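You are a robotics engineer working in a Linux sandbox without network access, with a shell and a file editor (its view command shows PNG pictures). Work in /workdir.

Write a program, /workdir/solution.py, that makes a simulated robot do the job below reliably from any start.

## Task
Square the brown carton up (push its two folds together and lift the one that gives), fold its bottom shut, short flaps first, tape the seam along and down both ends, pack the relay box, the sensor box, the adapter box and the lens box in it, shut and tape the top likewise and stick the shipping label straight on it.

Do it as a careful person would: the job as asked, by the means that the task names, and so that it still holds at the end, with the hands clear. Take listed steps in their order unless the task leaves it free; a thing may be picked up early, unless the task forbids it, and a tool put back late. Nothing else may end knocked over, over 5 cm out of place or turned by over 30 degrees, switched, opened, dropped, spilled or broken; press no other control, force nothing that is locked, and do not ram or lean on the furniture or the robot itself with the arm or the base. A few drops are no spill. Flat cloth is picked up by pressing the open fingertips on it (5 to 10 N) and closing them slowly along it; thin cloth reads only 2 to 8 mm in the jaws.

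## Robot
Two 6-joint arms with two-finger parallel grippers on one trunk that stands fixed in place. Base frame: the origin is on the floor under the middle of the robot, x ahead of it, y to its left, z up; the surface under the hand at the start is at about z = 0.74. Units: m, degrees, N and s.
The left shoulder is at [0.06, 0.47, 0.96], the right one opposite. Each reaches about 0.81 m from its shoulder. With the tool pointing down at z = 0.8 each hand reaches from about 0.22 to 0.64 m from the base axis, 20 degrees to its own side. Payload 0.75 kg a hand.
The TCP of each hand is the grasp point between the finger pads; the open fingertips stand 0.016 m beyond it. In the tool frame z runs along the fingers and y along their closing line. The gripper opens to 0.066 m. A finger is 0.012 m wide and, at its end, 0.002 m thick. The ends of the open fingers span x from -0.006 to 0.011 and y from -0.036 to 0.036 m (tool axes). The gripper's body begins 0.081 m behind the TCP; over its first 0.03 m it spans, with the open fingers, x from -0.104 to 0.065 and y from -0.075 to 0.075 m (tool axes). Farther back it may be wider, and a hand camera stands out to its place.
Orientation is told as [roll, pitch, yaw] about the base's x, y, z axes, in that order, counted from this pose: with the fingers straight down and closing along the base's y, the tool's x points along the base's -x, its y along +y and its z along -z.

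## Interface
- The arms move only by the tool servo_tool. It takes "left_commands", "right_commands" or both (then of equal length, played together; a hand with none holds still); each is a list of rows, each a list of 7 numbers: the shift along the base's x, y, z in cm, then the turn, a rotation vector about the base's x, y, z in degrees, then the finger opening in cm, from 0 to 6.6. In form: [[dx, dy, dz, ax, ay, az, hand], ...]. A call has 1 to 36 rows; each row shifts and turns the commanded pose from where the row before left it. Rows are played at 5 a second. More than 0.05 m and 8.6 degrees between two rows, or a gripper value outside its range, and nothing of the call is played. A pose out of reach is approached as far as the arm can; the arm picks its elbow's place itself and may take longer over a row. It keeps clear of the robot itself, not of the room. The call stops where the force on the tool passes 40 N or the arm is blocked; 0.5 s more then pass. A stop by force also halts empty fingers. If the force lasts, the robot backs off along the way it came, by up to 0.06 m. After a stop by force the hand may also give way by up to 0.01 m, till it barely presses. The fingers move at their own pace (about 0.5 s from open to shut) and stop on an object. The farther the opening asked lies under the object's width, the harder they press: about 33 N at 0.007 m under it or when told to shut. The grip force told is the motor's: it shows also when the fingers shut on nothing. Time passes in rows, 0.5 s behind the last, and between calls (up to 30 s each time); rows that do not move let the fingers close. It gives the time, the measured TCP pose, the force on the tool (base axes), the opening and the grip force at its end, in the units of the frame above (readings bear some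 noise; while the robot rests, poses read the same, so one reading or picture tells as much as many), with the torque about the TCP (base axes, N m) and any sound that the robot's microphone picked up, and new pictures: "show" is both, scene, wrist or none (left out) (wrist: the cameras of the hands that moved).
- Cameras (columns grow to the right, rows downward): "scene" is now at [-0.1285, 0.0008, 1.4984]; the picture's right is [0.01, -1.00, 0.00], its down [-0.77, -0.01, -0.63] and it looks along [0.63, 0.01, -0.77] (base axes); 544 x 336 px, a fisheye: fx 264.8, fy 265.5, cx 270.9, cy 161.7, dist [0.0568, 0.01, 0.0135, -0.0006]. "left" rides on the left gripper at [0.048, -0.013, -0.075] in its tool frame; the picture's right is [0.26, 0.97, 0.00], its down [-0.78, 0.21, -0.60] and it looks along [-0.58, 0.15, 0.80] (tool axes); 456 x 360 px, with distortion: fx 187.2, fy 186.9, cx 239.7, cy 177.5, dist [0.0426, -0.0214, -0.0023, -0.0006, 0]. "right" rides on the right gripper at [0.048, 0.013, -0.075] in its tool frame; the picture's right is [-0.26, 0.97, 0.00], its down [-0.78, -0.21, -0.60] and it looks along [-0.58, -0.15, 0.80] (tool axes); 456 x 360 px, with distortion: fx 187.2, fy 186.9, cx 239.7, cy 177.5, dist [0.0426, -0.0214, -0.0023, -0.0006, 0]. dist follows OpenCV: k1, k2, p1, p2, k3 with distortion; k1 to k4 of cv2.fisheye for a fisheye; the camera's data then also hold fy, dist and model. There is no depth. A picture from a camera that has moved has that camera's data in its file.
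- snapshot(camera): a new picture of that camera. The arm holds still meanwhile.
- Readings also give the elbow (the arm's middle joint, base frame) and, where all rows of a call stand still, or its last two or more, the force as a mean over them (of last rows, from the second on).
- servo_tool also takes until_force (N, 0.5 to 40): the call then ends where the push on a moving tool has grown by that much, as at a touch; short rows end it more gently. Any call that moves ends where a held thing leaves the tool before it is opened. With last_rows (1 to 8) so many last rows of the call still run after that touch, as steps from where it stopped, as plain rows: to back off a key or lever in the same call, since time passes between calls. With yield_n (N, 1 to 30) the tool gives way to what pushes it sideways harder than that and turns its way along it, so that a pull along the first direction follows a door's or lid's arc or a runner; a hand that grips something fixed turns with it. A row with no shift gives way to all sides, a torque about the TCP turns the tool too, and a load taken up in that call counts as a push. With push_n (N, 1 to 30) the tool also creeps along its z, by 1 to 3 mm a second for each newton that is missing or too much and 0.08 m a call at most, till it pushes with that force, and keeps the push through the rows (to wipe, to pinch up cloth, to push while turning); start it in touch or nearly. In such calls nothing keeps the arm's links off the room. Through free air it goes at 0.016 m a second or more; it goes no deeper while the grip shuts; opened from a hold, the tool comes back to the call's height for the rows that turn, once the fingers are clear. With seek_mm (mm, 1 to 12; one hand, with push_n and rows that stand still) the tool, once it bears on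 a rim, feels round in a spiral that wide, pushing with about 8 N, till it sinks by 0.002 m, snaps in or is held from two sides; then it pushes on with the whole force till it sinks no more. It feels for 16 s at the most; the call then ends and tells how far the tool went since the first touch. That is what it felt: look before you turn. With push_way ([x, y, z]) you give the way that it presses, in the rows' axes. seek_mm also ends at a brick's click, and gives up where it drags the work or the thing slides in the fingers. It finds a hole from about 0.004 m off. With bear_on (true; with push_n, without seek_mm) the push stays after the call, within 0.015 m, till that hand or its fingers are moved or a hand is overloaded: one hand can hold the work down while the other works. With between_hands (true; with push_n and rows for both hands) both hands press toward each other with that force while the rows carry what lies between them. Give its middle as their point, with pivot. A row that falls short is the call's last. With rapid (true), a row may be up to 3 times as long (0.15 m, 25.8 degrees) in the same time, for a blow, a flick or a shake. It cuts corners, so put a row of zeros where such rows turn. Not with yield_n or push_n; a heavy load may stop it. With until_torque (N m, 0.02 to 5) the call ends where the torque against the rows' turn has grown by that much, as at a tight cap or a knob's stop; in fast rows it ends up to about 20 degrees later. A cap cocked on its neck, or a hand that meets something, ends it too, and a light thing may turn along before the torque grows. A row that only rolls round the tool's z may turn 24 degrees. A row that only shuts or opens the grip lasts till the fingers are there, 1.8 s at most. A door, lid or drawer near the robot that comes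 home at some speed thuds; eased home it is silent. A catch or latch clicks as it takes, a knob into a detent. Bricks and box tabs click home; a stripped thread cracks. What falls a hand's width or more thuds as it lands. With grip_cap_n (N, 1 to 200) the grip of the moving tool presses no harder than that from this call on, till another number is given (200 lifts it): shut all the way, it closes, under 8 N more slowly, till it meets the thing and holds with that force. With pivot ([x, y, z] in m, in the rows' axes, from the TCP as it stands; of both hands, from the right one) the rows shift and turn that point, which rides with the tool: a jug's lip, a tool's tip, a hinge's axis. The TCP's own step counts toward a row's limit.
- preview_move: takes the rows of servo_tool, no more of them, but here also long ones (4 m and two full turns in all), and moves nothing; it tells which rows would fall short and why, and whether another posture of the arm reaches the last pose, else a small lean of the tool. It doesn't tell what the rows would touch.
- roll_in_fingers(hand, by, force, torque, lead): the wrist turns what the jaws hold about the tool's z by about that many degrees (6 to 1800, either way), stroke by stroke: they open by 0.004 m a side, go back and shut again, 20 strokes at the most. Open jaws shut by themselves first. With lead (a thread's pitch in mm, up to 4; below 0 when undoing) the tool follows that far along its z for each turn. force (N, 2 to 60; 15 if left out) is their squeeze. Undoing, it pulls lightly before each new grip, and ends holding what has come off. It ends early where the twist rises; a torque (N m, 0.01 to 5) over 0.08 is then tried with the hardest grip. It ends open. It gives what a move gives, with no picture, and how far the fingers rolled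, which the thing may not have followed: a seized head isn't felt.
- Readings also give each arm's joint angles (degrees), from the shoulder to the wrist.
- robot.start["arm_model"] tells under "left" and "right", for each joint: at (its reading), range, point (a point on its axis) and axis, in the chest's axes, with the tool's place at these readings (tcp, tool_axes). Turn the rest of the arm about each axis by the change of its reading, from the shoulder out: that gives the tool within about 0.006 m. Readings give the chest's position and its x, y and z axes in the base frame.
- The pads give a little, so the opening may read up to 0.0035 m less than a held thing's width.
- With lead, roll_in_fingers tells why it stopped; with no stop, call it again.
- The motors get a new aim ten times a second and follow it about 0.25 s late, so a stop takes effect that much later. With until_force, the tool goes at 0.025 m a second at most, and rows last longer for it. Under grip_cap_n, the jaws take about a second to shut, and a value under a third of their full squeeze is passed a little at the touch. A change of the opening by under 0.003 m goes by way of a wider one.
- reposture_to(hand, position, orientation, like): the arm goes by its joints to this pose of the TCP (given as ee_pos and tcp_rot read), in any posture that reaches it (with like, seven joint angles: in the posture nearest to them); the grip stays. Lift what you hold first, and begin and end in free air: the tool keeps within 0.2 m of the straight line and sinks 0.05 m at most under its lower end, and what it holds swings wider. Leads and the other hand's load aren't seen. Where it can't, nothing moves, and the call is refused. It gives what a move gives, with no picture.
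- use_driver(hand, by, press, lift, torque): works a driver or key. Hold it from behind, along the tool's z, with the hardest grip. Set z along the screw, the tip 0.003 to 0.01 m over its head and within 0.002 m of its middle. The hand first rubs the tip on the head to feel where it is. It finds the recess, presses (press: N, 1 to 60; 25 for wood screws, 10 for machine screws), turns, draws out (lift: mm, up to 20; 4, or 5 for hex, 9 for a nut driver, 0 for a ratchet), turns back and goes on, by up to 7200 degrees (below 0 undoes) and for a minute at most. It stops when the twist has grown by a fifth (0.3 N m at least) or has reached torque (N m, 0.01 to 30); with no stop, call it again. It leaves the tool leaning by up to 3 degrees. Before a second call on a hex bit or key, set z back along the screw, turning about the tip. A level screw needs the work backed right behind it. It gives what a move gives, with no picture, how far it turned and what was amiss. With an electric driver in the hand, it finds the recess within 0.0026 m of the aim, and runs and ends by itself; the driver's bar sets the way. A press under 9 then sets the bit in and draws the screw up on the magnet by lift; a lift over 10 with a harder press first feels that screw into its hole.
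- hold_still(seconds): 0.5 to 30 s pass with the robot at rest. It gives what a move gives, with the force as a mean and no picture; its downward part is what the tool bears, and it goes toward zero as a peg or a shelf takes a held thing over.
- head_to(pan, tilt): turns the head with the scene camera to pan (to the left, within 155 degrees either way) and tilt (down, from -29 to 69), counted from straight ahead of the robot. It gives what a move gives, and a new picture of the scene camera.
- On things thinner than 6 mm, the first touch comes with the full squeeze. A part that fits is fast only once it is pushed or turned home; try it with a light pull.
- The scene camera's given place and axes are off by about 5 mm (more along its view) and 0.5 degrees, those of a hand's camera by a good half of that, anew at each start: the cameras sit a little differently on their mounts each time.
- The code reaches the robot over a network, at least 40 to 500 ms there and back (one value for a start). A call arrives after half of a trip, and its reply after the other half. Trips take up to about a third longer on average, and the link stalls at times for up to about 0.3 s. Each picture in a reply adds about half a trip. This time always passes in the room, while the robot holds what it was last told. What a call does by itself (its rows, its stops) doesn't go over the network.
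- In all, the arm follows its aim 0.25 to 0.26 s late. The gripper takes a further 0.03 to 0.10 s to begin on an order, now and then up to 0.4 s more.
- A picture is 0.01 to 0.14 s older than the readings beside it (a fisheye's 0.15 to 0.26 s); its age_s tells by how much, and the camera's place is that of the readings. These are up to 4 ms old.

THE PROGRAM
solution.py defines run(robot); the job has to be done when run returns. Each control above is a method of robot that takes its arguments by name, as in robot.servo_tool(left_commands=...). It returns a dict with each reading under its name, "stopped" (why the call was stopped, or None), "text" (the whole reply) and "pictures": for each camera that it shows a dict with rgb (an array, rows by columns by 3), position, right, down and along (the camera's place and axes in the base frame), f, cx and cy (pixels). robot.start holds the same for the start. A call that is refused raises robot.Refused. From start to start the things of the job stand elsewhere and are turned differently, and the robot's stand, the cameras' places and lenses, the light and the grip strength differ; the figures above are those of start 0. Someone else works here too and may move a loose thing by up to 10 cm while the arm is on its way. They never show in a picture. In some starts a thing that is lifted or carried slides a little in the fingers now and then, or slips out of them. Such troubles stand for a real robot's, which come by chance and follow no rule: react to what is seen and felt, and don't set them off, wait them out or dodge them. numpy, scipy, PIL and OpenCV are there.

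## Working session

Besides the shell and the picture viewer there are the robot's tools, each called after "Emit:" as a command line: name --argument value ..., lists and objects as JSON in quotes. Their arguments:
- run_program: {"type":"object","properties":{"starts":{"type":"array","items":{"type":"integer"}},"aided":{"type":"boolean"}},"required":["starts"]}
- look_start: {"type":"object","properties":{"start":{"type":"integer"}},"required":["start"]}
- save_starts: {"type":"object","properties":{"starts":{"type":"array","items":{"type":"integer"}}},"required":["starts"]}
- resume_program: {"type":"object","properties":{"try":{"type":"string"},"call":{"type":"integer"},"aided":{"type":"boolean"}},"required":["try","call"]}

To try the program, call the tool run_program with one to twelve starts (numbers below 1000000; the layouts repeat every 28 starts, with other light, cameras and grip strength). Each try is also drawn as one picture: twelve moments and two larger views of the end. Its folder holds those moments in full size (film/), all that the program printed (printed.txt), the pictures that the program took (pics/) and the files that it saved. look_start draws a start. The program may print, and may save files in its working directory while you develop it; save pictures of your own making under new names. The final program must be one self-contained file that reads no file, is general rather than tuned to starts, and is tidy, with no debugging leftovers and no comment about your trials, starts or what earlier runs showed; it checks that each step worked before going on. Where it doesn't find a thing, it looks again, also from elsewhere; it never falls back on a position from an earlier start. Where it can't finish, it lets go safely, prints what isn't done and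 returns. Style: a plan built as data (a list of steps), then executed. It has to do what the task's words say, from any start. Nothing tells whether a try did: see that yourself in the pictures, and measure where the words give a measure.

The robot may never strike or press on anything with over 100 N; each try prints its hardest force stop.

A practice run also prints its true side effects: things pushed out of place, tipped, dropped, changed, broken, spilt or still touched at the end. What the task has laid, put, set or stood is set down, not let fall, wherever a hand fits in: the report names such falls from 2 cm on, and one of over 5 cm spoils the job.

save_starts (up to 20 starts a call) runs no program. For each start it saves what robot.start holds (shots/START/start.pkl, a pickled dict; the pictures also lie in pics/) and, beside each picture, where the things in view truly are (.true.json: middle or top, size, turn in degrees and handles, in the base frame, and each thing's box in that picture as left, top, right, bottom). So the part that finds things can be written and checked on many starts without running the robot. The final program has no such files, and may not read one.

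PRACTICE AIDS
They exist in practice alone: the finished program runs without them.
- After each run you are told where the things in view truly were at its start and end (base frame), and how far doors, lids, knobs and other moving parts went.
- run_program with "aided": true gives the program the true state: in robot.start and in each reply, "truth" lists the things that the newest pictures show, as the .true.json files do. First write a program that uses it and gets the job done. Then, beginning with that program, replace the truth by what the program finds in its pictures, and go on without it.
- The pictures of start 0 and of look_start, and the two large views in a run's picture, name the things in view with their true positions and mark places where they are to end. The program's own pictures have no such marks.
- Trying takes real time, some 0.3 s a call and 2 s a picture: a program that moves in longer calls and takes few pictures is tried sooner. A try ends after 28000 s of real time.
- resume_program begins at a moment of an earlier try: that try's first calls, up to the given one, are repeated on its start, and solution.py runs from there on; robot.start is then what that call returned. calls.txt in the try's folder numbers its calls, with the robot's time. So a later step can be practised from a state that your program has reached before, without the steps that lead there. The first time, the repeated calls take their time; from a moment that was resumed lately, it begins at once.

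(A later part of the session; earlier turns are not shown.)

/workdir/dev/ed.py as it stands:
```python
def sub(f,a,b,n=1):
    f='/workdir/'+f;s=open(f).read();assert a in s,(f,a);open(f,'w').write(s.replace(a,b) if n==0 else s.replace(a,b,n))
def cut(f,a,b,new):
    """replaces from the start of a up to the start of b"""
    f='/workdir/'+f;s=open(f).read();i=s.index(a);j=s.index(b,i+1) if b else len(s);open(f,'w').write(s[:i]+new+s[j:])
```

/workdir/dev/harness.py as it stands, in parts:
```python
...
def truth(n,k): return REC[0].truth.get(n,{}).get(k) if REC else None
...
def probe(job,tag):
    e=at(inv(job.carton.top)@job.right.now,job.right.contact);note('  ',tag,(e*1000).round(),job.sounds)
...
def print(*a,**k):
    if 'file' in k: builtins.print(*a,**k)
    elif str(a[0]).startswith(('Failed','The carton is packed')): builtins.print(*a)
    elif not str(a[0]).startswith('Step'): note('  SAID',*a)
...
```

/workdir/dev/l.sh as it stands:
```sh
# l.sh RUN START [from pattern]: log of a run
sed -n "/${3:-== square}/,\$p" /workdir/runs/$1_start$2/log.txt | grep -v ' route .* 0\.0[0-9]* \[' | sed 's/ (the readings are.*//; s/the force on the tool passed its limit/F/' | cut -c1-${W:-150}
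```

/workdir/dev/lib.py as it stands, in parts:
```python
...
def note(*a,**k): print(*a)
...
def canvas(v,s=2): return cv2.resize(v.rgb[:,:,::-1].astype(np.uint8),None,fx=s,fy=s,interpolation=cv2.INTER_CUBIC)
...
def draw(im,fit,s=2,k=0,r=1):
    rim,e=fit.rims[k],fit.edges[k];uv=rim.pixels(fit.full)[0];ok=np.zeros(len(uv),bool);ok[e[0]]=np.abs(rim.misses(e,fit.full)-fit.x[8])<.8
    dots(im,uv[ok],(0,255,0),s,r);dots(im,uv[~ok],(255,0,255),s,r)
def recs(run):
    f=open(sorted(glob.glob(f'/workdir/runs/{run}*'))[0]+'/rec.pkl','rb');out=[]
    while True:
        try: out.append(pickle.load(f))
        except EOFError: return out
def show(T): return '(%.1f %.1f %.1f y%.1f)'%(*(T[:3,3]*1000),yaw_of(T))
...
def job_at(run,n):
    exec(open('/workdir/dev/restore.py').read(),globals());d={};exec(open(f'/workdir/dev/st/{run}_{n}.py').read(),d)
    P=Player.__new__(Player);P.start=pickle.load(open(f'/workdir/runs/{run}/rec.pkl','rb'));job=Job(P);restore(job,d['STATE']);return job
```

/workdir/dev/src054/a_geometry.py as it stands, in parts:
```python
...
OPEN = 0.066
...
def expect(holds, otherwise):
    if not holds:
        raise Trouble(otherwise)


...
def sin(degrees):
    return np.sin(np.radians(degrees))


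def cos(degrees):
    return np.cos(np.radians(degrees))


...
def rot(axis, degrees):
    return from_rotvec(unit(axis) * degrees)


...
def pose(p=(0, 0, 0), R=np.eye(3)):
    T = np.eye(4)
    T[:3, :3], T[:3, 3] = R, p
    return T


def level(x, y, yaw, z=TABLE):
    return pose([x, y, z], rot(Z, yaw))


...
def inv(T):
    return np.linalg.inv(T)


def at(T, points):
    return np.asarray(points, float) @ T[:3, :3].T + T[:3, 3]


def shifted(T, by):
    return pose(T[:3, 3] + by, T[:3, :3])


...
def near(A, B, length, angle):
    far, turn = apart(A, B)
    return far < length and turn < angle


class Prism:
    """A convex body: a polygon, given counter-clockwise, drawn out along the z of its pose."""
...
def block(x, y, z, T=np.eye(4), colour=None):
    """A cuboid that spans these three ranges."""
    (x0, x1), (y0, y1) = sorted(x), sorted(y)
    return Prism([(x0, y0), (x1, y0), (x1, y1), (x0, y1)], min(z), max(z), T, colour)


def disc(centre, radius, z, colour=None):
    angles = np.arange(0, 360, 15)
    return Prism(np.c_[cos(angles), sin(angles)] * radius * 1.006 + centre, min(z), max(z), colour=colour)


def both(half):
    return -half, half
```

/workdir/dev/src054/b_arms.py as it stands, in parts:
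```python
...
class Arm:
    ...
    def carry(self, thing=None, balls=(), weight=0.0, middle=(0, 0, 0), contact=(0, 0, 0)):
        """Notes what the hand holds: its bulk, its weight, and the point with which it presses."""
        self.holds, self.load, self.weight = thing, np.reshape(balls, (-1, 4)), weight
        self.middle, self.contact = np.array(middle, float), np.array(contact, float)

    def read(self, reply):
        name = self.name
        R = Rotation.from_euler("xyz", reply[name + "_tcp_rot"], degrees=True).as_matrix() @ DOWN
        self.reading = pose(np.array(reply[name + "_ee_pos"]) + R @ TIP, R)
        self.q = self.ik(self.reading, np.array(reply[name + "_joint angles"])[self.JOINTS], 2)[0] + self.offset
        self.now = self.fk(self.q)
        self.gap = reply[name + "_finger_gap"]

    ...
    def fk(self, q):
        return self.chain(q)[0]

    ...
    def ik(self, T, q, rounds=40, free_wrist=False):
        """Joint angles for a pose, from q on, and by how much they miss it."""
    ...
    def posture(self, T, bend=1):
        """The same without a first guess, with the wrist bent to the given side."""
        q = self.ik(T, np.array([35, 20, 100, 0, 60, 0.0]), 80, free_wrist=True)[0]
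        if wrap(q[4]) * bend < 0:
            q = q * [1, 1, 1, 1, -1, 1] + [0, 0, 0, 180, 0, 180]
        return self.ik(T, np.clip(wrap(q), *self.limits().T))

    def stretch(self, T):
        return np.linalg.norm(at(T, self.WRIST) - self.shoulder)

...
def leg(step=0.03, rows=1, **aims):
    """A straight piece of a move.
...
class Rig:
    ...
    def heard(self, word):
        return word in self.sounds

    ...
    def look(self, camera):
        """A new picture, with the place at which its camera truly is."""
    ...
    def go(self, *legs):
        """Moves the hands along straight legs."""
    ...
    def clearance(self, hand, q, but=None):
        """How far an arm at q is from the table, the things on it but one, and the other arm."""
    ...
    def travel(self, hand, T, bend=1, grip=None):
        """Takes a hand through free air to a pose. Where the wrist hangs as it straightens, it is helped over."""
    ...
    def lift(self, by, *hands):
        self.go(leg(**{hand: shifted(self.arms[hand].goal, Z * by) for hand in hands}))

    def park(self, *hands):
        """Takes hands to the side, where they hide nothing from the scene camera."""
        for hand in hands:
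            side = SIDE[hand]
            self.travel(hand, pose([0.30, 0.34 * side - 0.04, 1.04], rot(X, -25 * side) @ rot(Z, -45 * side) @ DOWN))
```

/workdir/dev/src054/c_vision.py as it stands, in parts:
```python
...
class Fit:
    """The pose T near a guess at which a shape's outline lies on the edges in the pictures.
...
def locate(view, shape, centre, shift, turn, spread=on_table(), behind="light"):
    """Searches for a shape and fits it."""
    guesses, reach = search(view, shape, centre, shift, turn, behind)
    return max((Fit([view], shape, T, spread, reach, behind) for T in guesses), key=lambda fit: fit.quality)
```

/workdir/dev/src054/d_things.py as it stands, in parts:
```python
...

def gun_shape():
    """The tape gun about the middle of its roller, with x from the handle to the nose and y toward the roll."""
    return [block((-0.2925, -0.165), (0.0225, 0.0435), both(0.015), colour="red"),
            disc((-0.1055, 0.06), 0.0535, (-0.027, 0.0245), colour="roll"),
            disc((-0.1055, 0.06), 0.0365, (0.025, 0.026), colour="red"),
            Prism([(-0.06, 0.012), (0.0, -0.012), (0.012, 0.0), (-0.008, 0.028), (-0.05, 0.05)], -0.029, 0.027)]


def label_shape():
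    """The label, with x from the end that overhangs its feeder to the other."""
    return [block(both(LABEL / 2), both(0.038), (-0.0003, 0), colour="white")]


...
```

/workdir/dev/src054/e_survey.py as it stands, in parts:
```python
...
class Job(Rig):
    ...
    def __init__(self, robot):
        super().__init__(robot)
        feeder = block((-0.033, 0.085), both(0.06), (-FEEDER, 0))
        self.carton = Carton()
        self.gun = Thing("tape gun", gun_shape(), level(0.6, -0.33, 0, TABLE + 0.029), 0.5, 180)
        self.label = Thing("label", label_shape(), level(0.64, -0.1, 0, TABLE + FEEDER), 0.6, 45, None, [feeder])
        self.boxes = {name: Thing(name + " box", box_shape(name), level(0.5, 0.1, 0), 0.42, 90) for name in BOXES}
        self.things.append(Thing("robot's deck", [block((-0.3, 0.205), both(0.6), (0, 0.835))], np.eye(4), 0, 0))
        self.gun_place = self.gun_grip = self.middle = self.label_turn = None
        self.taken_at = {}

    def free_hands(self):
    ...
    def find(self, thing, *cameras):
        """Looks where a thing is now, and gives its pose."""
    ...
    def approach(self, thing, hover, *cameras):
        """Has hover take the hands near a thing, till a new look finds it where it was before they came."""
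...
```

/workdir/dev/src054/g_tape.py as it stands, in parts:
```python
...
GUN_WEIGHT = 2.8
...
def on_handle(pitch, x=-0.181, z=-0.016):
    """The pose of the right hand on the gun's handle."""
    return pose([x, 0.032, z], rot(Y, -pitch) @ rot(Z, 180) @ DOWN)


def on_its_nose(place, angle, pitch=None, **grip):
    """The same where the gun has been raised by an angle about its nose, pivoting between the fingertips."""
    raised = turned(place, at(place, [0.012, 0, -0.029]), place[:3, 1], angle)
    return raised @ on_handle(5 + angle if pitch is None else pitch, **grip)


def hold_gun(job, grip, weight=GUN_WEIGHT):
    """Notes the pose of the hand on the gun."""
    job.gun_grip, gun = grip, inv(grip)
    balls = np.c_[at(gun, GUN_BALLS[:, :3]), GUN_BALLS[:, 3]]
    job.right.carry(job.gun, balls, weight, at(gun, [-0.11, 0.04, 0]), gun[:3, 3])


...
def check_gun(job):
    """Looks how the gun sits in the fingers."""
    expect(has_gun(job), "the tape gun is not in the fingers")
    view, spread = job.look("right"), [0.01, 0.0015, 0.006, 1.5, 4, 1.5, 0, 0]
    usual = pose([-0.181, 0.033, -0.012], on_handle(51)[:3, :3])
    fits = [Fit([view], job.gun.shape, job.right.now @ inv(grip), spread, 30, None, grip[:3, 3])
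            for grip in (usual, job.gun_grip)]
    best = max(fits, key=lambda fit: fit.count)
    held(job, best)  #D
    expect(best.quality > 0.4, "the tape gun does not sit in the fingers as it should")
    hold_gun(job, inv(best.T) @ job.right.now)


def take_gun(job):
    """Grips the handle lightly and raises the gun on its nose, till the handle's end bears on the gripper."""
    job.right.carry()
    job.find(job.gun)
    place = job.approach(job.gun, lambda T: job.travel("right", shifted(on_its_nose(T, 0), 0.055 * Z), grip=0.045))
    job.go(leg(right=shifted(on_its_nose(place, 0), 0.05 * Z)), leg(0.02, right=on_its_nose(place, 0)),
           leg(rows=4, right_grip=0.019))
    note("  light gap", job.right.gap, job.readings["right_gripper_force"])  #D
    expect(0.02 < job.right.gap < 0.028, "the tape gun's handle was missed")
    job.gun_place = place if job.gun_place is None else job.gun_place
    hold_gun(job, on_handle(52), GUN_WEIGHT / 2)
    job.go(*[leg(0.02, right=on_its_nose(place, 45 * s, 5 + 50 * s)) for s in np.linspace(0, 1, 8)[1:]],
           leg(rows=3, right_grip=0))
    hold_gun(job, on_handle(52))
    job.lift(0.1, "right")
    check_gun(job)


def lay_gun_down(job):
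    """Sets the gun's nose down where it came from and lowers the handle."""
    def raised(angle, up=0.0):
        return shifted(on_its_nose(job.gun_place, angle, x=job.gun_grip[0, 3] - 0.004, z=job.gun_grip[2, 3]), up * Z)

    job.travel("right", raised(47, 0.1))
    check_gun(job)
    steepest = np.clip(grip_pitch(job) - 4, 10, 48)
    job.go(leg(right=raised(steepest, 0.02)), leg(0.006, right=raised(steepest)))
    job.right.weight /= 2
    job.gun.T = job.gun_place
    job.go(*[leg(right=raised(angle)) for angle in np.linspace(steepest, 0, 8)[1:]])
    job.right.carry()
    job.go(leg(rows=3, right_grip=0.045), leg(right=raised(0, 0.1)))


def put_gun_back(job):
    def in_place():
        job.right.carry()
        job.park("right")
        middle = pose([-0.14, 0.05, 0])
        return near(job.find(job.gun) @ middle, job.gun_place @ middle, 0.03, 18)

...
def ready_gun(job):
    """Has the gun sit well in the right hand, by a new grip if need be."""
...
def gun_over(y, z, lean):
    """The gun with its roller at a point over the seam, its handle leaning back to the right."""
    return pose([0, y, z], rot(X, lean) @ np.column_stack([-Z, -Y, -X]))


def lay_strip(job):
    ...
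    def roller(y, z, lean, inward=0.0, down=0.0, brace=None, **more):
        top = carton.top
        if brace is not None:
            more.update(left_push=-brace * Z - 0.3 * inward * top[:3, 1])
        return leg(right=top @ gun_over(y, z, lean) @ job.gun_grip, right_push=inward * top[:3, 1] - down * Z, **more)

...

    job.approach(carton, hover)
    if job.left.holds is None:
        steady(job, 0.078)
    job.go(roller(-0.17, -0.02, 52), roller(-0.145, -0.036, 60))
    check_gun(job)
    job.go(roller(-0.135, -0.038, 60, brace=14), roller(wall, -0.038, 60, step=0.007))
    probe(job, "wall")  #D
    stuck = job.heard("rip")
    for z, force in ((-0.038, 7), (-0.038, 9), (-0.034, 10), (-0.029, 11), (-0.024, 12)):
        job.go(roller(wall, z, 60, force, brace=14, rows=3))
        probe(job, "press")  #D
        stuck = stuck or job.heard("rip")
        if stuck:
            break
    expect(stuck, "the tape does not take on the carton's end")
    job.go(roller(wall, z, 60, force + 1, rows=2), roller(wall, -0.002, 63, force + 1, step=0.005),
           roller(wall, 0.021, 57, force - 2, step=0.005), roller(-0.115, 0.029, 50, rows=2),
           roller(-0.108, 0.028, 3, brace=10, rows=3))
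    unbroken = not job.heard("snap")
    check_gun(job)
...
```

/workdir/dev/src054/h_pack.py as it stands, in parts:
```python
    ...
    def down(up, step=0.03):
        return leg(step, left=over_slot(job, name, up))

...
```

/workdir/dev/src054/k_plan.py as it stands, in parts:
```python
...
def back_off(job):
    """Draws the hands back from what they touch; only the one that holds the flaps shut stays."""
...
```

View /workdir/view/a.png

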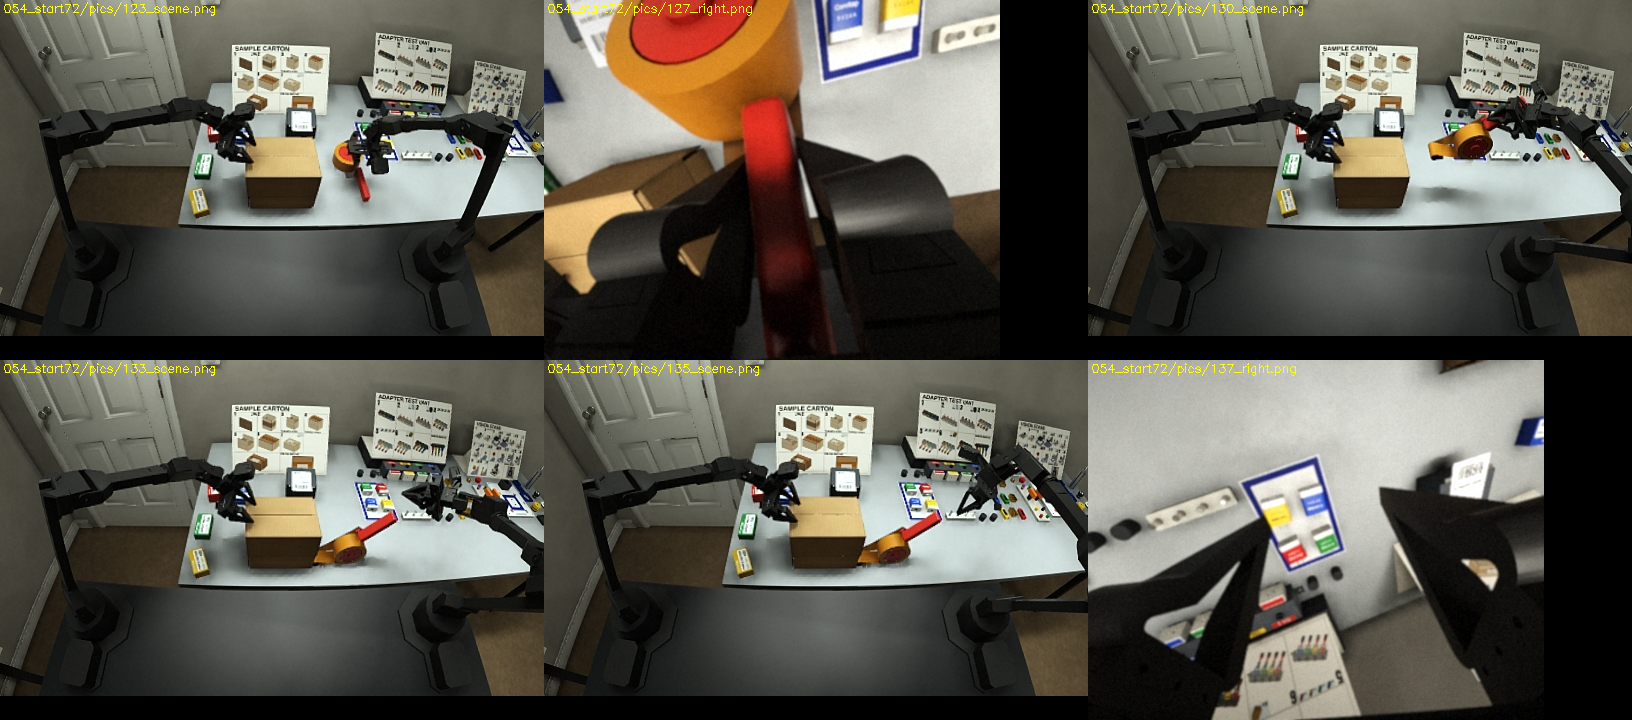

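```bash
cd /workdir; for d in runs/04[5-9]_* runs/05[014]_*; do awk -v d=${d#runs/} '/ == /{h=$0} /light gap/{g=$1} /held thing left/&&/ ! /{print d, $1, "grip", g, substr(h,1,50), ($0~/thud/?"thud":"")}' $d/log.txt; done; ls -d runs/04[5-9]_* runs/05[014]_* | wc -l; grep -c 'light gap' runs/04[5-9]_*/log.txt runs/05[014]_*/log.txt | awk -F: '{s+=$2}END{print s}'; sed -n '100,112p' runs/054_start72/calls.txt; grep -l REGRIP runs/04[5-9]_*/log.txt runs/05[014]_*/log.txt | xargs
```

```text
047_start22 #189 grip  #176 == pack the relay box t=417 17:45:20 
048_start2 #113 grip #112 #108 == tape the bottom seam from one end t=243 18 
050_start13 #392 grip #391 #387 == tape the top seam from the other end t=913 
050_start18 #173 grip #172 #156 == tape the bottom seam from the other end t= 
051_start20 #123 grip #102 #98 == tape the bottom seam from one end t=263 20: 
051_start20 #290 grip #170 #283 == pack the lens box t=752 20:36:17 
054_start60 #225 grip #155 #218 == pack the sensor box t=530 21:34:49 
054_start60 #237 grip #155 #218 == pack the sensor box t=530 21:34:49 
054_start72 #109 grip #103 #99 == tape the bottom seam from one end t=264 21: thud
054_start73 #156 grip #154 #150 == tape the bottom seam from the other end t= 
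67
171
100 265.6 s snapshot
101 271.2 s servo_tool
102 271.6 s snapshot
103 275.1 s servo_tool
104 279.6 s servo_tool
105 281.4 s servo_tool
106 281.8 s snapshot
107 289.2 s servo_tool
108 289.7 s snapshot
109 293.3 s servo_tool
110 295.2 s servo_tool
111 295.7 s snapshot
112 301.6 s servo_tool
runs/050_start15/log.txt runs/050_start18/log.txt runs/054_start64/log.txt runs/054_start67/log.txtawk: fatal: cannot open file `runs/046_start22/log.txt' for reading: No such file or directory
```

```bash
cd /workdir; W=140 sh dev/l.sh 054 60 'pack the sensor' | head -36; W=140 sh dev/l.sh 051 20 '#119' | head -16;  W=140 sh dev/l.sh 051 20 'pack the lens' | head -16; W=140 sh dev/l.sh 054 64 'seam from one' | head -18
```

```text
#218 == pack the sensor box t=530 21:34:49
#219   see sensor box (356.3 229.7 740.0 y0.2) q0.83 n43 err [ 0. -2.] 0
#223   see sensor box (356.7 229.2 740.0 y0.4) q0.89 n171 err [ 1. -3.] 0
#225   ! ['stopped in row 7 (left hand): the held thing left the tool; the commanded pose is now the measured one']
#225 TROUBLE stopped in row 7 (left hand): the held thing left the tool
#225   SAID Trouble: stopped in row 7 (left hand): the held thing left the tool.
#227 resync left [0.013 1.244] [ 62.  40.  50. -11.  70. 169.] [ 62.  41.  45. -12.  75. 169.]
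#229   packed (-30.8 -41.9 0.0 y90.3) 0.46 [0.358, 0.23, 0.756]
#230   see sensor box (359.5 227.4 740.0 y-2.1) q0.87 n45 err [ 2. -3.] -0
#234   see sensor box (359.8 227.0 740.0 y-1.5) q0.89 n170 err [ 2. -3.] 1
#236 TROUBLE the sensor box has slipped out
#236   SAID Trouble: the sensor box has slipped out.
#237   ! ['stopped in row 1 (left hand): the held thing left the tool; the commanded pose is now the measured one']
#239   trim left [-1.5  0.1 -5.3]
#240   packed (-30.9 -42.0 0.0 y-90.0) 0.39 [0.367, 0.216, 0.756]
#241   see sensor box (368.4 214.1 740.0 y-5.0) q0.88 n46 err [ 1. -2.] -0
#245   see sensor box (368.3 213.3 740.0 y-5.3) q0.88 n165 err [ 1. -3.] -0
#248   see carton (354.6 -16.9 740.0 y15.4) q0.82 n163 err [ 2. -4.] -2 bb:90 bt:-29 bw:88 fb:90 ft:-30 lt:-0 rb:90 rt:-0 rw:92
#250   see carton (353.7 -17.3 740.0 y16.0) q0.72 n126 err [ 1. -4.] -1 bb:90 bt:-29 bw:88 ft:-30 lb:90 lt:-0 lw:92 rt:-0 rw:92
#251   in hand [-5. -1.  6.] gap49.1
#254   trim left [ 0.5 -0.7  3.9]
#255   packed (34.1 -40.7 0.0 y-90.6) 1.0 [0.398, -0.045, 0.763]
#255 == draw the lens box near t=605 21:36:51
#256   see lens box (645.2 206.7 740.0 y9.2) q0.95 n20 err [ 2. -4.] -1
#256   ways [(0.035, 300, -24, -24), (0.035, 120, 24, 16), (0.027, 330, -24, -24)]
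#260   see lens box (643.3 206.6 740.0 y10.5) q0.95 n176 err [ 0. -4.] 1
#260   draw (643.3 206.6 740.0 y10.5) (340.0 190.0 740.0 y0.0)
#263   see lens box (343.5 191.0 740.0 y-0.1) q0.95 n159 err [-1. -3.] -0
#263 == pack the adapter box t=622 21:37:19
#264   see adapter box (605.7 90.3 740.0 y-70.0) q0.42 n18 err [-0. -4.] 2
#264 look again for adapter box
#268   see adapter box (605.6 90.3 740.0 y-70.0) q0.42 n18 err [-0. -4.] 2
#269   trim left [-1.3  0.1 -4.8]
#270   see adapter box (606.5 90.6 740.0 y-71.6) q1.00 n84 err [ 1. -3.] 0
#270   ways [(0.032, 180, 40, 32), (0.032, 0, -40, -32), (0.019, 60, -24, 24)]
#274   see adapter box (606.9 91.3 740.0 y-71.9) q0.77 n112 err [ 1. -3.] 0
#283 == pack the lens box t=752 20:36:17
#284   see lens box (344.3 189.3 740.0 y0.0) q0.85 n39 err [2. 0.] 0
#285   trim left [ 1.5 -0.8 -3.6]
#288   see lens box (343.6 189.1 740.0 y-0.4) q0.95 n179 err [2. 0.] -0
#290   ! ['stopped in row 7 (left hand): the held thing left the tool; the commanded pose is now the measured one']
#290 TROUBLE stopped in row 7 (left hand): the held thing left the tool
#290   SAID Trouble: stopped in row 7 (left hand): the held thing left the tool.
#293   trim left [ -0.3   1.3 -11. ]
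#294   packed (39.7 21.8 0.0 y-19.1) 0.0 [0.347, 0.188, 0.762]
#295   see lens box (349.4 188.5 740.0 y2.0) q0.83 n38 err [2. 0.] 1
#299   see lens box (348.4 188.1 740.0 y1.2) q0.95 n178 err [1. 0.] 0
#302   see carton (354.6 -19.3 740.0 y15.7) q0.83 n163 err [ 3. -1.] -0 bb:90 bt:-29 bw:88 fb:90 ft:-32 lt:-0 rb:90 rt:-0 rw:92
#304   see carton (354.6 -19.5 740.0 y15.7) q0.84 n157 err [ 3. -1.] -0 bt:-29 bw:88 fb:90 ft:-32 lt:-0 lw:92 rb:90 rt:-0 rw:92
#305   in hand [ 4. -5.  8.] gap47.1
#309   packed (-28.1 54.1 0.0 y90.4) 1.0 [0.309, 0.026, 0.77]
#309 == set the carton straight t=807 20:37:19
#108 == tape the bottom seam from one end t=233 21:25:51
#109   see tape gun (600.0 -345.5 769.0 y6.1) q0.91 n87 
#111   see tape gun (600.3 -344.5 769.0 y6.4) q0.88 n70 err [ 1. -2.] -1
#112   light gap 0.0218 20.5
#115   held [-180.   32.  -11.] g40 tw-0.4 q0.75 gap21.8 [ 1. -1. -4.]
#115 REGRIP
#117   held [-180.   32.  -11.] g41 tw-0.5 q0.70 gap21.8 [ 0. -1. -4.]
#121   see tape gun (599.7 -346.7 769.0 y5.9) q0.88 n77 err [ 2. -2.] -0
#123   see tape gun (599.6 -346.3 769.0 y6.0) q0.91 n74 err [ 2. -2.] 0
#124   light gap 0.0219 20.2
#127   held [-178.   32.  -10.] g42 tw-0.4 q0.74 gap21.8 [ 0. -1. -4.]
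#127 REGRIP
#129   held [-179.   32.  -10.] g42 tw-0.4 q0.71 gap21.8 [-0. -1. -4.]
#133   see tape gun (598.1 -348.6 769.0 y5.7) q0.92 n79 err [ 1. -1.] -0
#135   see tape gun (598.0 -348.7 769.0 y5.7) q0.94 n75 err [ 1. -1.] -0
#136   light gap 0.0218 19.8
#139   held [-181.   32.  -11.] g47 tw-0.2 q0.72 gap21.8 [ 0. -1. -4.]
#141   see carton (369.0 -36.3 740.0 y15.4) q0.97 n169 err [1. 4.] -1 bb:90 bt:0 bw:88 fb:90 lb:90 lt:-0 lw:92 rb:90
```

```bash
cd /workdir; for d in runs/05[014]_*; do echo ${d#runs/} $(awk '/light gap/{f=$5;w=1} w&&/held \[/{match($0,/g[0-9]+/);printf "%s:%s ",f,substr($0,RSTART+1,RLENGTH-1);w=0}' $d/log.txt); done; grep -n -B8 -A12 'held thing' runs/051_start20/log.txt | head -24 | cut -c1-140
```

```text
050_start10 13.1:50 12.0:50 12.1:49 12.0:49
050_start11 11.9:50 12.8:48 12.6:49 12.5:49
050_start13 13.6:50 13.4:52 14.0:51 13.0:51
050_start14 12.4:51 12.9:52 13.3:50 12.6:50
050_start15 13.1:50 13.1:50 12.5:39 13.3:51 13.5:49
050_start17 13.6:51 14.1:51
050_start18 16.5:53 17.0:40 16.7:48 17.0:44 17.1:38 17.7:44
050_start19 14.8:50 14.5:51 13.8:53 14.0:52
050_start4 16.3:52 15.8:51 16.8:52 15.9:52
050_start5 9.1:50 9.4:50 9.3:49 8.7:49
050_start6 17.3:49 17.1:51 18.0:50 17.5:51
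050_start8 13.2:50 11.4:50 11.3:51 11.3:53
051_start11 12.6:50 12.2:51 12.4:52 12.8:51
051_start17
051_start20 19.4:50 19.2:46 20.4:48 20.7:43 19.7:49
051_start28
051_start30 15.8:50 14.3:50 15.8:52 14.0:51
051_start31 10.7:52 13.2:50 10.4:50 11.0:50
051_start35 20.3:48 20.5:48
051_start36 9.6:52 9.4:50
051_start42 13.1:52 12.8:52 12.8:52 12.2:52
051_start44
054_start56 13.5:52 13.2:52 13.4:51 13.8:51
054_start57 15.4:53 15.9:53 16.2:53
054_start58 20.6:52 20.4:52 19.9:51 20.8:53
054_start59 14.7:52 12.4:50 13.5:50 12.9:50
054_start60 16.8:50 16.6:51 16.2:51 17.7:51
054_start63 16.6:52 16.4:51 16.6:51 16.7:51
054_start64 20.5:40 20.2:42 19.8:47 19.3:44 19.5:52 19.2:53
054_start65 17.2:51 16.2:48 17.8:49 16.9:49
054_start67 19.8:49 20.3:48 17.2:35 16.7:35 19.8:50 19.4:50
054_start69 8.8:52 9.4:51 8.9:51 8.9:52
054_start72 12.0:52
054_start73 9.0:51 9.3:48 8.9:51 9.1:51
54-#109   held [-179.   33.  -15.] g48 tw0.4 q0.67 gap21.7 [2. 2. 2.]
55-#110    wall [  -4. -122.  -42.] 
56-#111    press [  -5. -120.  -41.] heard: rip
57-#113   held [-179.   34.  -16.] g49 tw-1.4 q0.64 gap22.0 [1. 4. 1.]
58-#114   ! ['heard: rip, rip']
59-#114    middle [-2.  0. 11.] heard: rip, rip
60-#118   ! ['heard: snap']
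61-#121   held [-180.   34.  -14.] g48 tw-0.2 q0.64 gap21.7 [ 1.  2. -0.]
62:#123   ! ['stopped in row 1 (right hand): the held thing left the tool; the commanded pose is now the measured one']
63:#123 TROUBLE stopped in row 1 (right hand): the held thing left the tool
64:#123   SAID Trouble: stopped in row 1 (right hand): the held thing left the tool.
65-#126   trim right [-1.5 -1.4 -5.5]
66-#127   see tape gun (639.9 -331.6 769.0 y32.6) q0.87 n81 err [ 7. -1.] -0
67-#128   see tape gun (639.6 -331.3 769.0 y32.7) q0.86 n80 err [ 7. -1.] -0
68-#130   see tape gun (639.5 -331.9 769.0 y32.6) q0.86 n76 err [ 7. -2.] -0
69-#131   light gap 0.022 19.2
70-#134   held [-176.   34.  -21.] g46 tw0.2 q0.67 gap21.7 [2. 0. 1.]
71-#136   trim right [-3.7 -1.6 -4.2]
72-#137   held [-178.   34.  -20.] g46 tw-0.1 q0.61 gap21.7 [1. 0. 1.]
73-#142   see tape gun (613.2 -355.0 769.0 y4.1) q0.93 n89 err [ 6. -1.] 0
74-#143   see carton (365.1 -40.5 740.0 y12.9) q0.93 n183 err [3. 4.] 1 bb:90 fb:90 lb:90 lt:-0 lw:92 rb:90 rt:-0 rw:92
75-#144   tape [35, 36, 36, 35, 35, 35, 35, 34, 34, 34, 34, 33, 33, 33, 33] 0.33
76-#146   tape [24, 26, 25, 25, 26] 0.55
--
```

```bash
cd /workdir
cat > /tmp/e.py <<'E'
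exec(open('/workdir/dev/ed.py').read())
sub('src/b_arms.py','''        q = self.ik(T, np.array([35, 20, 100, 0, 60, 0.0]), 80, free_wrist=True)[0]
''','''        for wrist in ([0, 60, 0], [-90, -60, 0], [90, -60, 0], [0, -60, 180]):
            q, miss = self.ik(T, np.array([35.0, 20, 100, *wrist]), 80, free_wrist=True)
            if miss < 0.001 or self.stretch(T) > 0.605:
                break
''')
f='src/g_tape.py'
sub(f,'''    job.gun_place = place if job.gun_place is None else job.gun_place
''','''    squeeze = job.readings["right_gripper_force"]
    if squeeze > 14:
        job.go(leg(rows=4, right_grip=job.right.gap - (job.right.gap - 0.019) * 11 / squeeze))
        note("  eased", job.right.gap, job.readings["right_gripper_force"])  #D
    job.gun_place = place if job.gun_place is None else job.gun_place
''')
cut(f,'''    stuck = job.heard("rip")''','''        probe(job, "press")''','''    stuck = job.heard("rip")
    low = -0.038 - np.clip(at(inv(carton.top) @ job.right.now, job.right.contact)[2] + 0.045, 0, 0.006)
    for z, force in ((low, 7), (low, 9), (low + 0.004, 10), (-0.029, 11), (-0.024, 12)):
        job.go(roller(wall, z, 60, force, brace=14, rows=3))
''')
E
python3 /tmp/e.py; cat > /tmp/a.py <<'E'
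exec(open('/workdir/dev/lib.py').read())
job=job_at('051_start30',434);rng=np.random.default_rng(0);bad=0
for A in job.arms.values():
  for k in range(400):
    q=np.array([rng.uniform(0,70),rng.uniform(0,65),rng.uniform(40,130),rng.uniform(-150,150),rng.uniform(15,100)*rng.choice([-1,1]),rng.uniform(-165,165)])
    p,m=A.posture(A.fk(q),np.sign(q[4]))
    if m>.001 or np.abs(p-q).max()>3: bad+=1;print(A.name,q.round(),p.round(),round(m,3))
print(bad)
E
time python3 /tmp/a.py | tail -22
```

```text
0
real	0m4.829s
user	0m3.826s
sys	0m0.138s
```

```bash
cd /workdir; cat > /tmp/e.py <<'E'
exec(open('/workdir/dev/ed.py').read())
sub('src/a_geometry.py','''def disc(centre, radius, z, colour=None):
    angles = np.arange(0, 360, 15)
    return Prism(np.c_[cos(angles), sin(angles)] * radius * 1.006 + centre, min(z), max(z), colour=colour)''','''def disc(centre, radius, z, T, colour):
    angles = np.arange(0, 360, 15)
    return Prism(np.c_[cos(angles), sin(angles)] * radius * 1.006 + centre, min(z), max(z), T, colour)''')
cut('src/d_things.py','def gun_shape','def label_shape','''def gun_shape(T=np.eye(4)):
    """The tape gun with the middle of its roller at T, x from the handle to the nose and y toward the roll."""
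    hub = (0.025, 0.026) if T[2, 2] > -0.5 else (-0.0285, -0.0275)
    return [block((-0.2925, -0.165), (0.0225, 0.0435), both(0.015), T, "red"),
            disc((-0.1055, 0.06), 0.0535, (-0.027, 0.0245), T, "roll"), disc((-0.1055, 0.06), 0.0365, hub, T, "red"),
            Prism([(-0.06, 0.012), (0.0, -0.012), (0.012, 0.0), (-0.008, 0.028), (-0.05, 0.05)], -0.029, 0.027, T)]


''')
E
python3 /tmp/e.py; python3 dev/state.py 054_start72 109 & python3 dev/state.py 054_start72 108; wait; cat > /tmp/a.py <<'E'
exec(open('/workdir/dev/lib.py').read())
job=job_at('054_start72',109);R=recs('054_start72');job.robot.R=R;job.robot.k=113;v=job.look('scene');ims=[]
print([t for t in R[113][2]['truth'] if 'gun' in t['name']],[t for t in R[111][2]['truth'] if 'gun' in t['name']])
for p in (30,40,48):
  for behind in ('light',None):
    S=pose([0,0,-.017],rot(Y,p)@rot(X,-90));t0=time.time()
    f=locate(v,gun_shape(S),level(.4,-.2,0,.769),.2,180,behind=behind);g=Fit([v],gun_shape(),f.T@S,[.02,.02,.02,5,5,15,0,0],6,behind)
    print(p,behind,show(f.T),round(f.quality,2),f.count,'%.1fs'%(time.time()-t0),'|',show(g.T),np.degrees(np.arcsin(g.T[2,:3])).round(),round(g.quality,2),g.count)
im=canvas(v,5);draw(im,g,5,r=2);cv2.imwrite('/workdir/view/a.png',im[650:1150,1250:2150])
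E
python3 /tmp/a.py
```

```text
[] []
30 light (350.9 -167.3 769.0 y106.2) 0.57 51 1.0s | (337.0 -154.8 765.9 y102.6) [-37. -52.   4.] 0.82 81
30 None (343.9 -163.3 769.0 y107.2) 0.6 90 1.2s | (336.6 -152.4 763.3 y99.9) [-42. -48.   3.] 0.72 116
40 light (342.1 -161.6 769.0 y101.7) 0.64 64 1.0s | (335.7 -151.6 766.4 y99.1) [-42. -48.   2.] 0.78 75
40 None (341.9 -157.9 769.0 y101.0) 0.65 106 1.4s | (338.6 -152.3 762.2 y98.8) [-43. -47.   3.] 0.66 109
48 light (344.5 -155.4 769.0 y94.1) 0.74 71 1.1s | (337.4 -150.2 767.0 y96.4) [-45. -45.   2.] 0.82 79
48 None (343.0 -156.0 769.0 y94.8) 0.67 112 1.3s | (341.7 -153.1 760.4 y97.4) [-44. -46.   3.] 0.66 110
```

View /workdir/view/a.png

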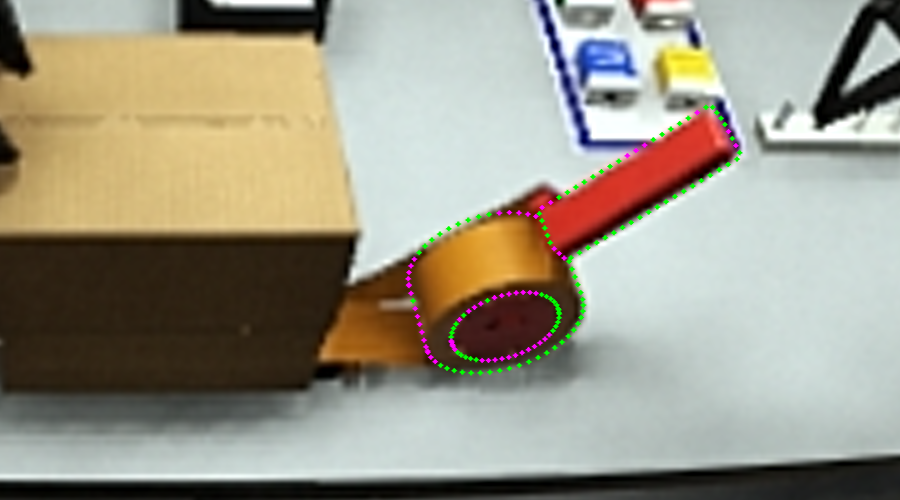

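```bash
cd /workdir; cat > /tmp/e.py <<'E'
exec(open('/workdir/dev/ed.py').read())
f='src/d_things.py'
sub(f,'''def gun_shape(T=np.eye(4)):''','''# The ways in which the tape gun comes to rest: as it is kept, and two more after a fall.
FLAT = pose()
ON_BACK = pose([0, 0.064, -0.002], rot(X, 180))
ON_EDGE = pose([0, 0, -0.012], rot(Y, 46) @ rot(X, -90))


def gun_shape(T=FLAT):''')
sub('src/e_survey.py',"        self.taken_at = {}\n","        self.gun_lie, self.taken_at = FLAT, {}\n")
f='src/g_tape.py'
sub(f,'''    job.gun_grip, gun = grip, inv(grip)
''','''    job.gun_grip, job.gun_lie, gun = grip, None, inv(grip)
''')
sub(f,"fits = [Fit([view], job.gun.shape, job.right.now","fits = [Fit([view], gun_shape(), job.right.now")
cut(f,'def take_gun','def lay_gun_down','''def find_gun(job):
    """Looks where the gun is, and how it lies if it has left the hand without being laid down."""
    gun = job.gun
    if job.gun_lie is None:
        centres = gun.T, level(*job.right.now[:2, 3] + [0, 0.08], 90, gun.T[2, 3])
        job.park("right")
        view = job.look("scene")
        fits = [(locate(view, gun_shape(lie), T, 0.2, 180), lie) for lie in (FLAT, ON_BACK, ON_EDGE) for T in centres]
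        note("  lies", [(show(f.T), round(f.quality, 2), f.count) for f, _ in fits], truth("red tape gun", "centre"))  #D
        fit, lie = max(fits, key=lambda entry: entry[0].count * entry[0].quality)
        gun.T, gun.shape = fit.T, gun_shape(lie)
        job.find(gun)
        job.gun_lie = lie
    return job.find(gun)


def raise_gun(job):
    """Grips the handle lightly and raises the gun on its nose, till the handle's end bears on the gripper."""
    arm, grip = job.right, inv(job.gun_lie) @ on_handle(52)
    place = job.approach(job.gun, lambda T: job.travel("right", shifted(on_its_nose(T, 0), 0.055 * Z), grip=0.045))
    job.go(leg(right=shifted(on_its_nose(place, 0), 0.05 * Z)), leg(0.02, right=on_its_nose(place, 0)),
           leg(rows=4, right_grip=0.019))
    note("  light gap", job.right.gap, job.readings["right_gripper_force"])  #D
    expect(0.02 < arm.gap < 0.028, "the tape gun's handle was missed")
    squeeze = job.readings["right_gripper_force"]
    if squeeze > 14:
        job.go(leg(rows=4, right_grip=arm.gap - (arm.gap - 0.019) * 11 / squeeze))
        note("  eased", job.right.gap, job.readings["right_gripper_force"])  #D
    job.gun_place = place if job.gun_place is None else job.gun_place
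    hold_gun(job, grip, GUN_WEIGHT / 2)
    job.go(*[leg(0.02, right=on_its_nose(place, 45 * s, 5 + 50 * s)) for s in np.linspace(0, 1, 8)[1:]],
           leg(rows=3, right_grip=0))
    hold_gun(job, grip)
    job.lift(0.1, "right")


def stand_gun_on_edge(job):
    """Stands a gun that is held from its wrong side on its edge, where it can be taken from the right one."""
    T = job.gun_place @ ON_EDGE @ job.gun_grip
    job.travel("right", shifted(T, 0.08 * Z))
    job.go(leg(right=shifted(T, 0.02 * Z)), leg(0.006, right=T))
    job.right.carry()
    job.go(leg(rows=4, right_grip=OPEN), leg(0.02, right=T @ pose(-0.07 * Z)))


def grip_standing_gun(job):
    def hand(T, back):
        return T @ ON_EDGE @ on_handle(46) @ pose(-back * Z)

    place = job.approach(job.gun, lambda T: job.travel("right", hand(T, 0.08), grip=OPEN), "scene", "right")
    job.go(leg(right=hand(place, 0.06)), leg(0.015, right=hand(place, 0)), leg(rows=5, right_grip=0))
    hold_gun(job, on_handle(46))
    job.lift(0.1, "right")


def take_gun(job):
    job.right.carry()
    find_gun(job)
    if job.gun_lie is ON_BACK:
        raise_gun(job)
        stand_gun_on_edge(job)
        find_gun(job)
    expect(job.gun_lie is not ON_BACK, "the tape gun lies on its back")
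    (raise_gun if job.gun_lie is FLAT else grip_standing_gun)(job)
    check_gun(job)


''')
sub(f,"    job.gun.T = job.gun_place\n","    job.gun.T, job.gun.shape = job.gun_place, gun_shape()\n")
sub(f,'''    job.right.carry()
    job.go(leg(rows=3, right_grip=0.045), leg(right=raised(0, 0.1)))''','''    job.right.carry()
    job.gun_lie = FLAT
    job.go(leg(rows=3, right_grip=0.045), leg(right=raised(0, 0.1)))''')
sub(f,"return near(job.find(job.gun) @ middle, job.gun_place @ middle, 0.03, 18)","return near(find_gun(job) @ middle, job.gun_place @ middle, 0.03, 18) and job.gun_lie is FLAT")
sub(f,'''        job.right.carry()
        job.park("right")
        middle''','''        job.right.carry()
        if job.gun_lie is FLAT:
            job.park("right")
        middle''')
E
python3 /tmp/e.py; cat > /tmp/h.py <<'E'
def experiment(job):
    job.right.carry();job.gun_lie=None;back_off(job)
    def rec(tag):
        for _ in range(2):
            try: ready_gun(job);note('RECOVERED',tag);return True
            except Trouble as e: note('TROUBLE',tag,e);back_off(job)
    if not rec('edge'): return
    # lay it on its back: stand on edge, regrip from the other side, lay down
    stand_gun_on_edge(job);P=find_gun(job);note('lie edge?',job.gun_lie is ON_EDGE,REC[0].truth.get('red tape gun'))
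    H=lambda b:P@ON_EDGE@inv(ON_BACK)@on_handle(48)@pose(-b*Z)
    job.travel('right',H(.08),grip=OPEN);job.go(leg(.015,right=H(0)),leg(rows=5,right_grip=0));hold_gun(job,inv(ON_BACK)@on_handle(50));job.lift(.1,'right')
    R=lambda a,up=0:shifted(on_its_nose(level(.42,-.19,65,.769),a),up*Z)
    job.travel('right',R(47,.1));job.go(leg(right=R(46,.02)),leg(.006,right=R(46)));job.right.weight/=2;job.go(*[leg(right=R(a)) for a in np.linspace(46,0,8)[1:]]);job.right.carry();job.go(leg(rows=3,right_grip=.045),leg(right=R(0,.1)))
    if not rec('back'): return
    job.travel("right", job.carton.top @ gun_over(-0.19, 0.02, 40) @ job.gun_grip);job.go(leg(right=job.carton.top @ gun_over(-0.17, -0.02, 52) @ job.gun_grip))
    job.right.carry();job.go(leg(rows=4,right_grip=OPEN));back_off(job)
    if not rec('drop'): return
    put_gun_back(job)
PLAN=[('x',experiment)];FIRST=LAST='x'
def attempt(job,step,*a): step(job,*a);return True
E
sh dev/make.sh dev/restore.py dev/st/054_start72_109.py /tmp/h.py dev/resume.py; cat > /tmp/a.py <<'E'
exec(open('/workdir/dev/lib.py').read())
job=job_at('054_start72',109);A=job.right
for P in (job.gun_place,level(.344,-.155,95,.769),level(.42,-.2,110,.769),level(.45,-.25,60,.769)):
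  for g in (on_handle(46),inv(ON_BACK)@on_handle(52)):
    for b in (0,.08):
      for bend in (1,-1):
        q,m=A.posture(P@ON_EDGE@g@pose(-b*Z),bend);print(show(P),b,bend,q.round(),round(m,3),round(job.clearance('right',q,job.gun),3),end=' | ')
      print()
E
python3 /tmp/a.py
```

```text
(619.2 -352.9 769.0 y2.6) 0 1 [  39.   26.  114.  -68.   67. -171.] 0.0 0.041 | (619.2 -352.9 769.0 y2.6) 0 -1 [ 39.  26. 114. 112. -67.   9.] 0.0 0.041 | 
(619.2 -352.9 769.0 y2.6) 0.08 1 [  49.   21.  111.  -60.   77. -174.] 0.002 0.031 | (619.2 -352.9 769.0 y2.6) 0.08 -1 [ 49.  21. 111. 120. -77.   5.] 0.0 0.031 | 
(619.2 -352.9 769.0 y2.6) 0 1 [ -2.  14. 132.  98.  42. 165.] 0.0 0.113 | (619.2 -352.9 769.0 y2.6) 0 -1 [ -2.  14. 132. -82. -42. -15.] 0.0 0.113 | 
(619.2 -352.9 769.0 y2.6) 0.08 1 [-14.   1. 138.  81.  49. 173.] 0.007 0.092 | (619.2 -352.9 769.0 y2.6) 0.08 -1 [-14.   1. 138. -99. -49.  -5.] 0.0 0.091 | 
(344.0 -155.0 769.0 y95.0) 0 1 [  15.    2.  156.  145.   40. -111.] 0.0 0.05 | (344.0 -155.0 769.0 y95.0) 0 -1 [ 15.   2. 156. -35. -40.  68.] 0.0 0.05 | 
(344.0 -155.0 769.0 y95.0) 0.08 1 [  1. -22. 165. 112.  36. -86.] 0.0 0.07 | (344.0 -155.0 769.0 y95.0) 0.08 -1 [  1. -22. 165. -68. -36.  94.] 0.0 0.07 | 
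(344.0 -155.0 769.0 y95.0) 0 1 [  8.  31. 101.  35.  94. 154.] 0.0 0.121 | (344.0 -155.0 769.0 y95.0) 0 -1 [   8.   31.  101. -145.  -93.  -26.] 0.0 0.121 | 
(344.0 -155.0 769.0 y95.0) 0.08 1 [  2.  33.  86.  33. 107. 158.] 0.0 0.159 | (344.0 -155.0 769.0 y95.0) 0.08 -1 [   2.   33.   86. -147. -107.  -22.] 0.0 0.159 | 
(420.0 -200.0 769.0 y110.0) 0 1 [ -3.  19. 126.  95.  47. -84.] 0.0 0.12 | (420.0 -200.0 769.0 y110.0) 0 -1 [ -3.  19. 126. -85. -47.  96.] 0.0 0.12 | 
(420.0 -200.0 769.0 y110.0) 0.08 1 [-15.   8. 132.  82.  54. -77.] 0.0 0.115 | (420.0 -200.0 769.0 y110.0) 0.08 -1 [-15.   8. 132. -98. -54. 103.] 0.0 0.115 | 
(420.0 -200.0 769.0 y110.0) 0 1 [  6.  55.  53.  26. 121. 153.] 0.002 0.12 | (420.0 -200.0 769.0 y110.0) 0 -1 [   6.   56.   51. -153. -107.  -26.] 0.077 0.093 | 
(420.0 -200.0 769.0 y110.0) 0.08 1 [  2.  69.   4.  36. 121. 168.] 0.103 0.139 | (420.0 -200.0 769.0 y110.0) 0.08 -1 [   1.   69.    4. -144. -107.  -11.] 0.164 0.139 | 
(450.0 -250.0 769.0 y60.0) 0 1 [  23.   -0.  161. -157.   40. -135.] 0.0 0.028 | (450.0 -250.0 769.0 y60.0) 0 -1 [ 23.  -0. 160.  23. -40.  45.] 0.0 0.028 | 
(450.0 -250.0 769.0 y60.0) 0.08 1 [  35.  -29.  170. -120.   29. -166.] 0.0 0.07 | (450.0 -250.0 769.0 y60.0) 0.08 -1 [ 35. -29. 170.  60. -29.  14.] 0.0 0.07 | 
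(450.0 -250.0 769.0 y60.0) 0 1 [-11.  22. 117.  47.  81. 158.] 0.0 0.107 | (450.0 -250.0 769.0 y60.0) 0 -1 [ -11.   22.  117. -133.  -81.  -22.] 0.0 0.107 | 
(450.0 -250.0 769.0 y60.0) 0.08 1 [-19.  21. 107.  41.  93. 161.] 0.0 0.153 | (450.0 -250.0 769.0 y60.0) 0.08 -1 [ -19.   21.  107. -139.  -93.  -19.] 0.0 0.153 | 
```

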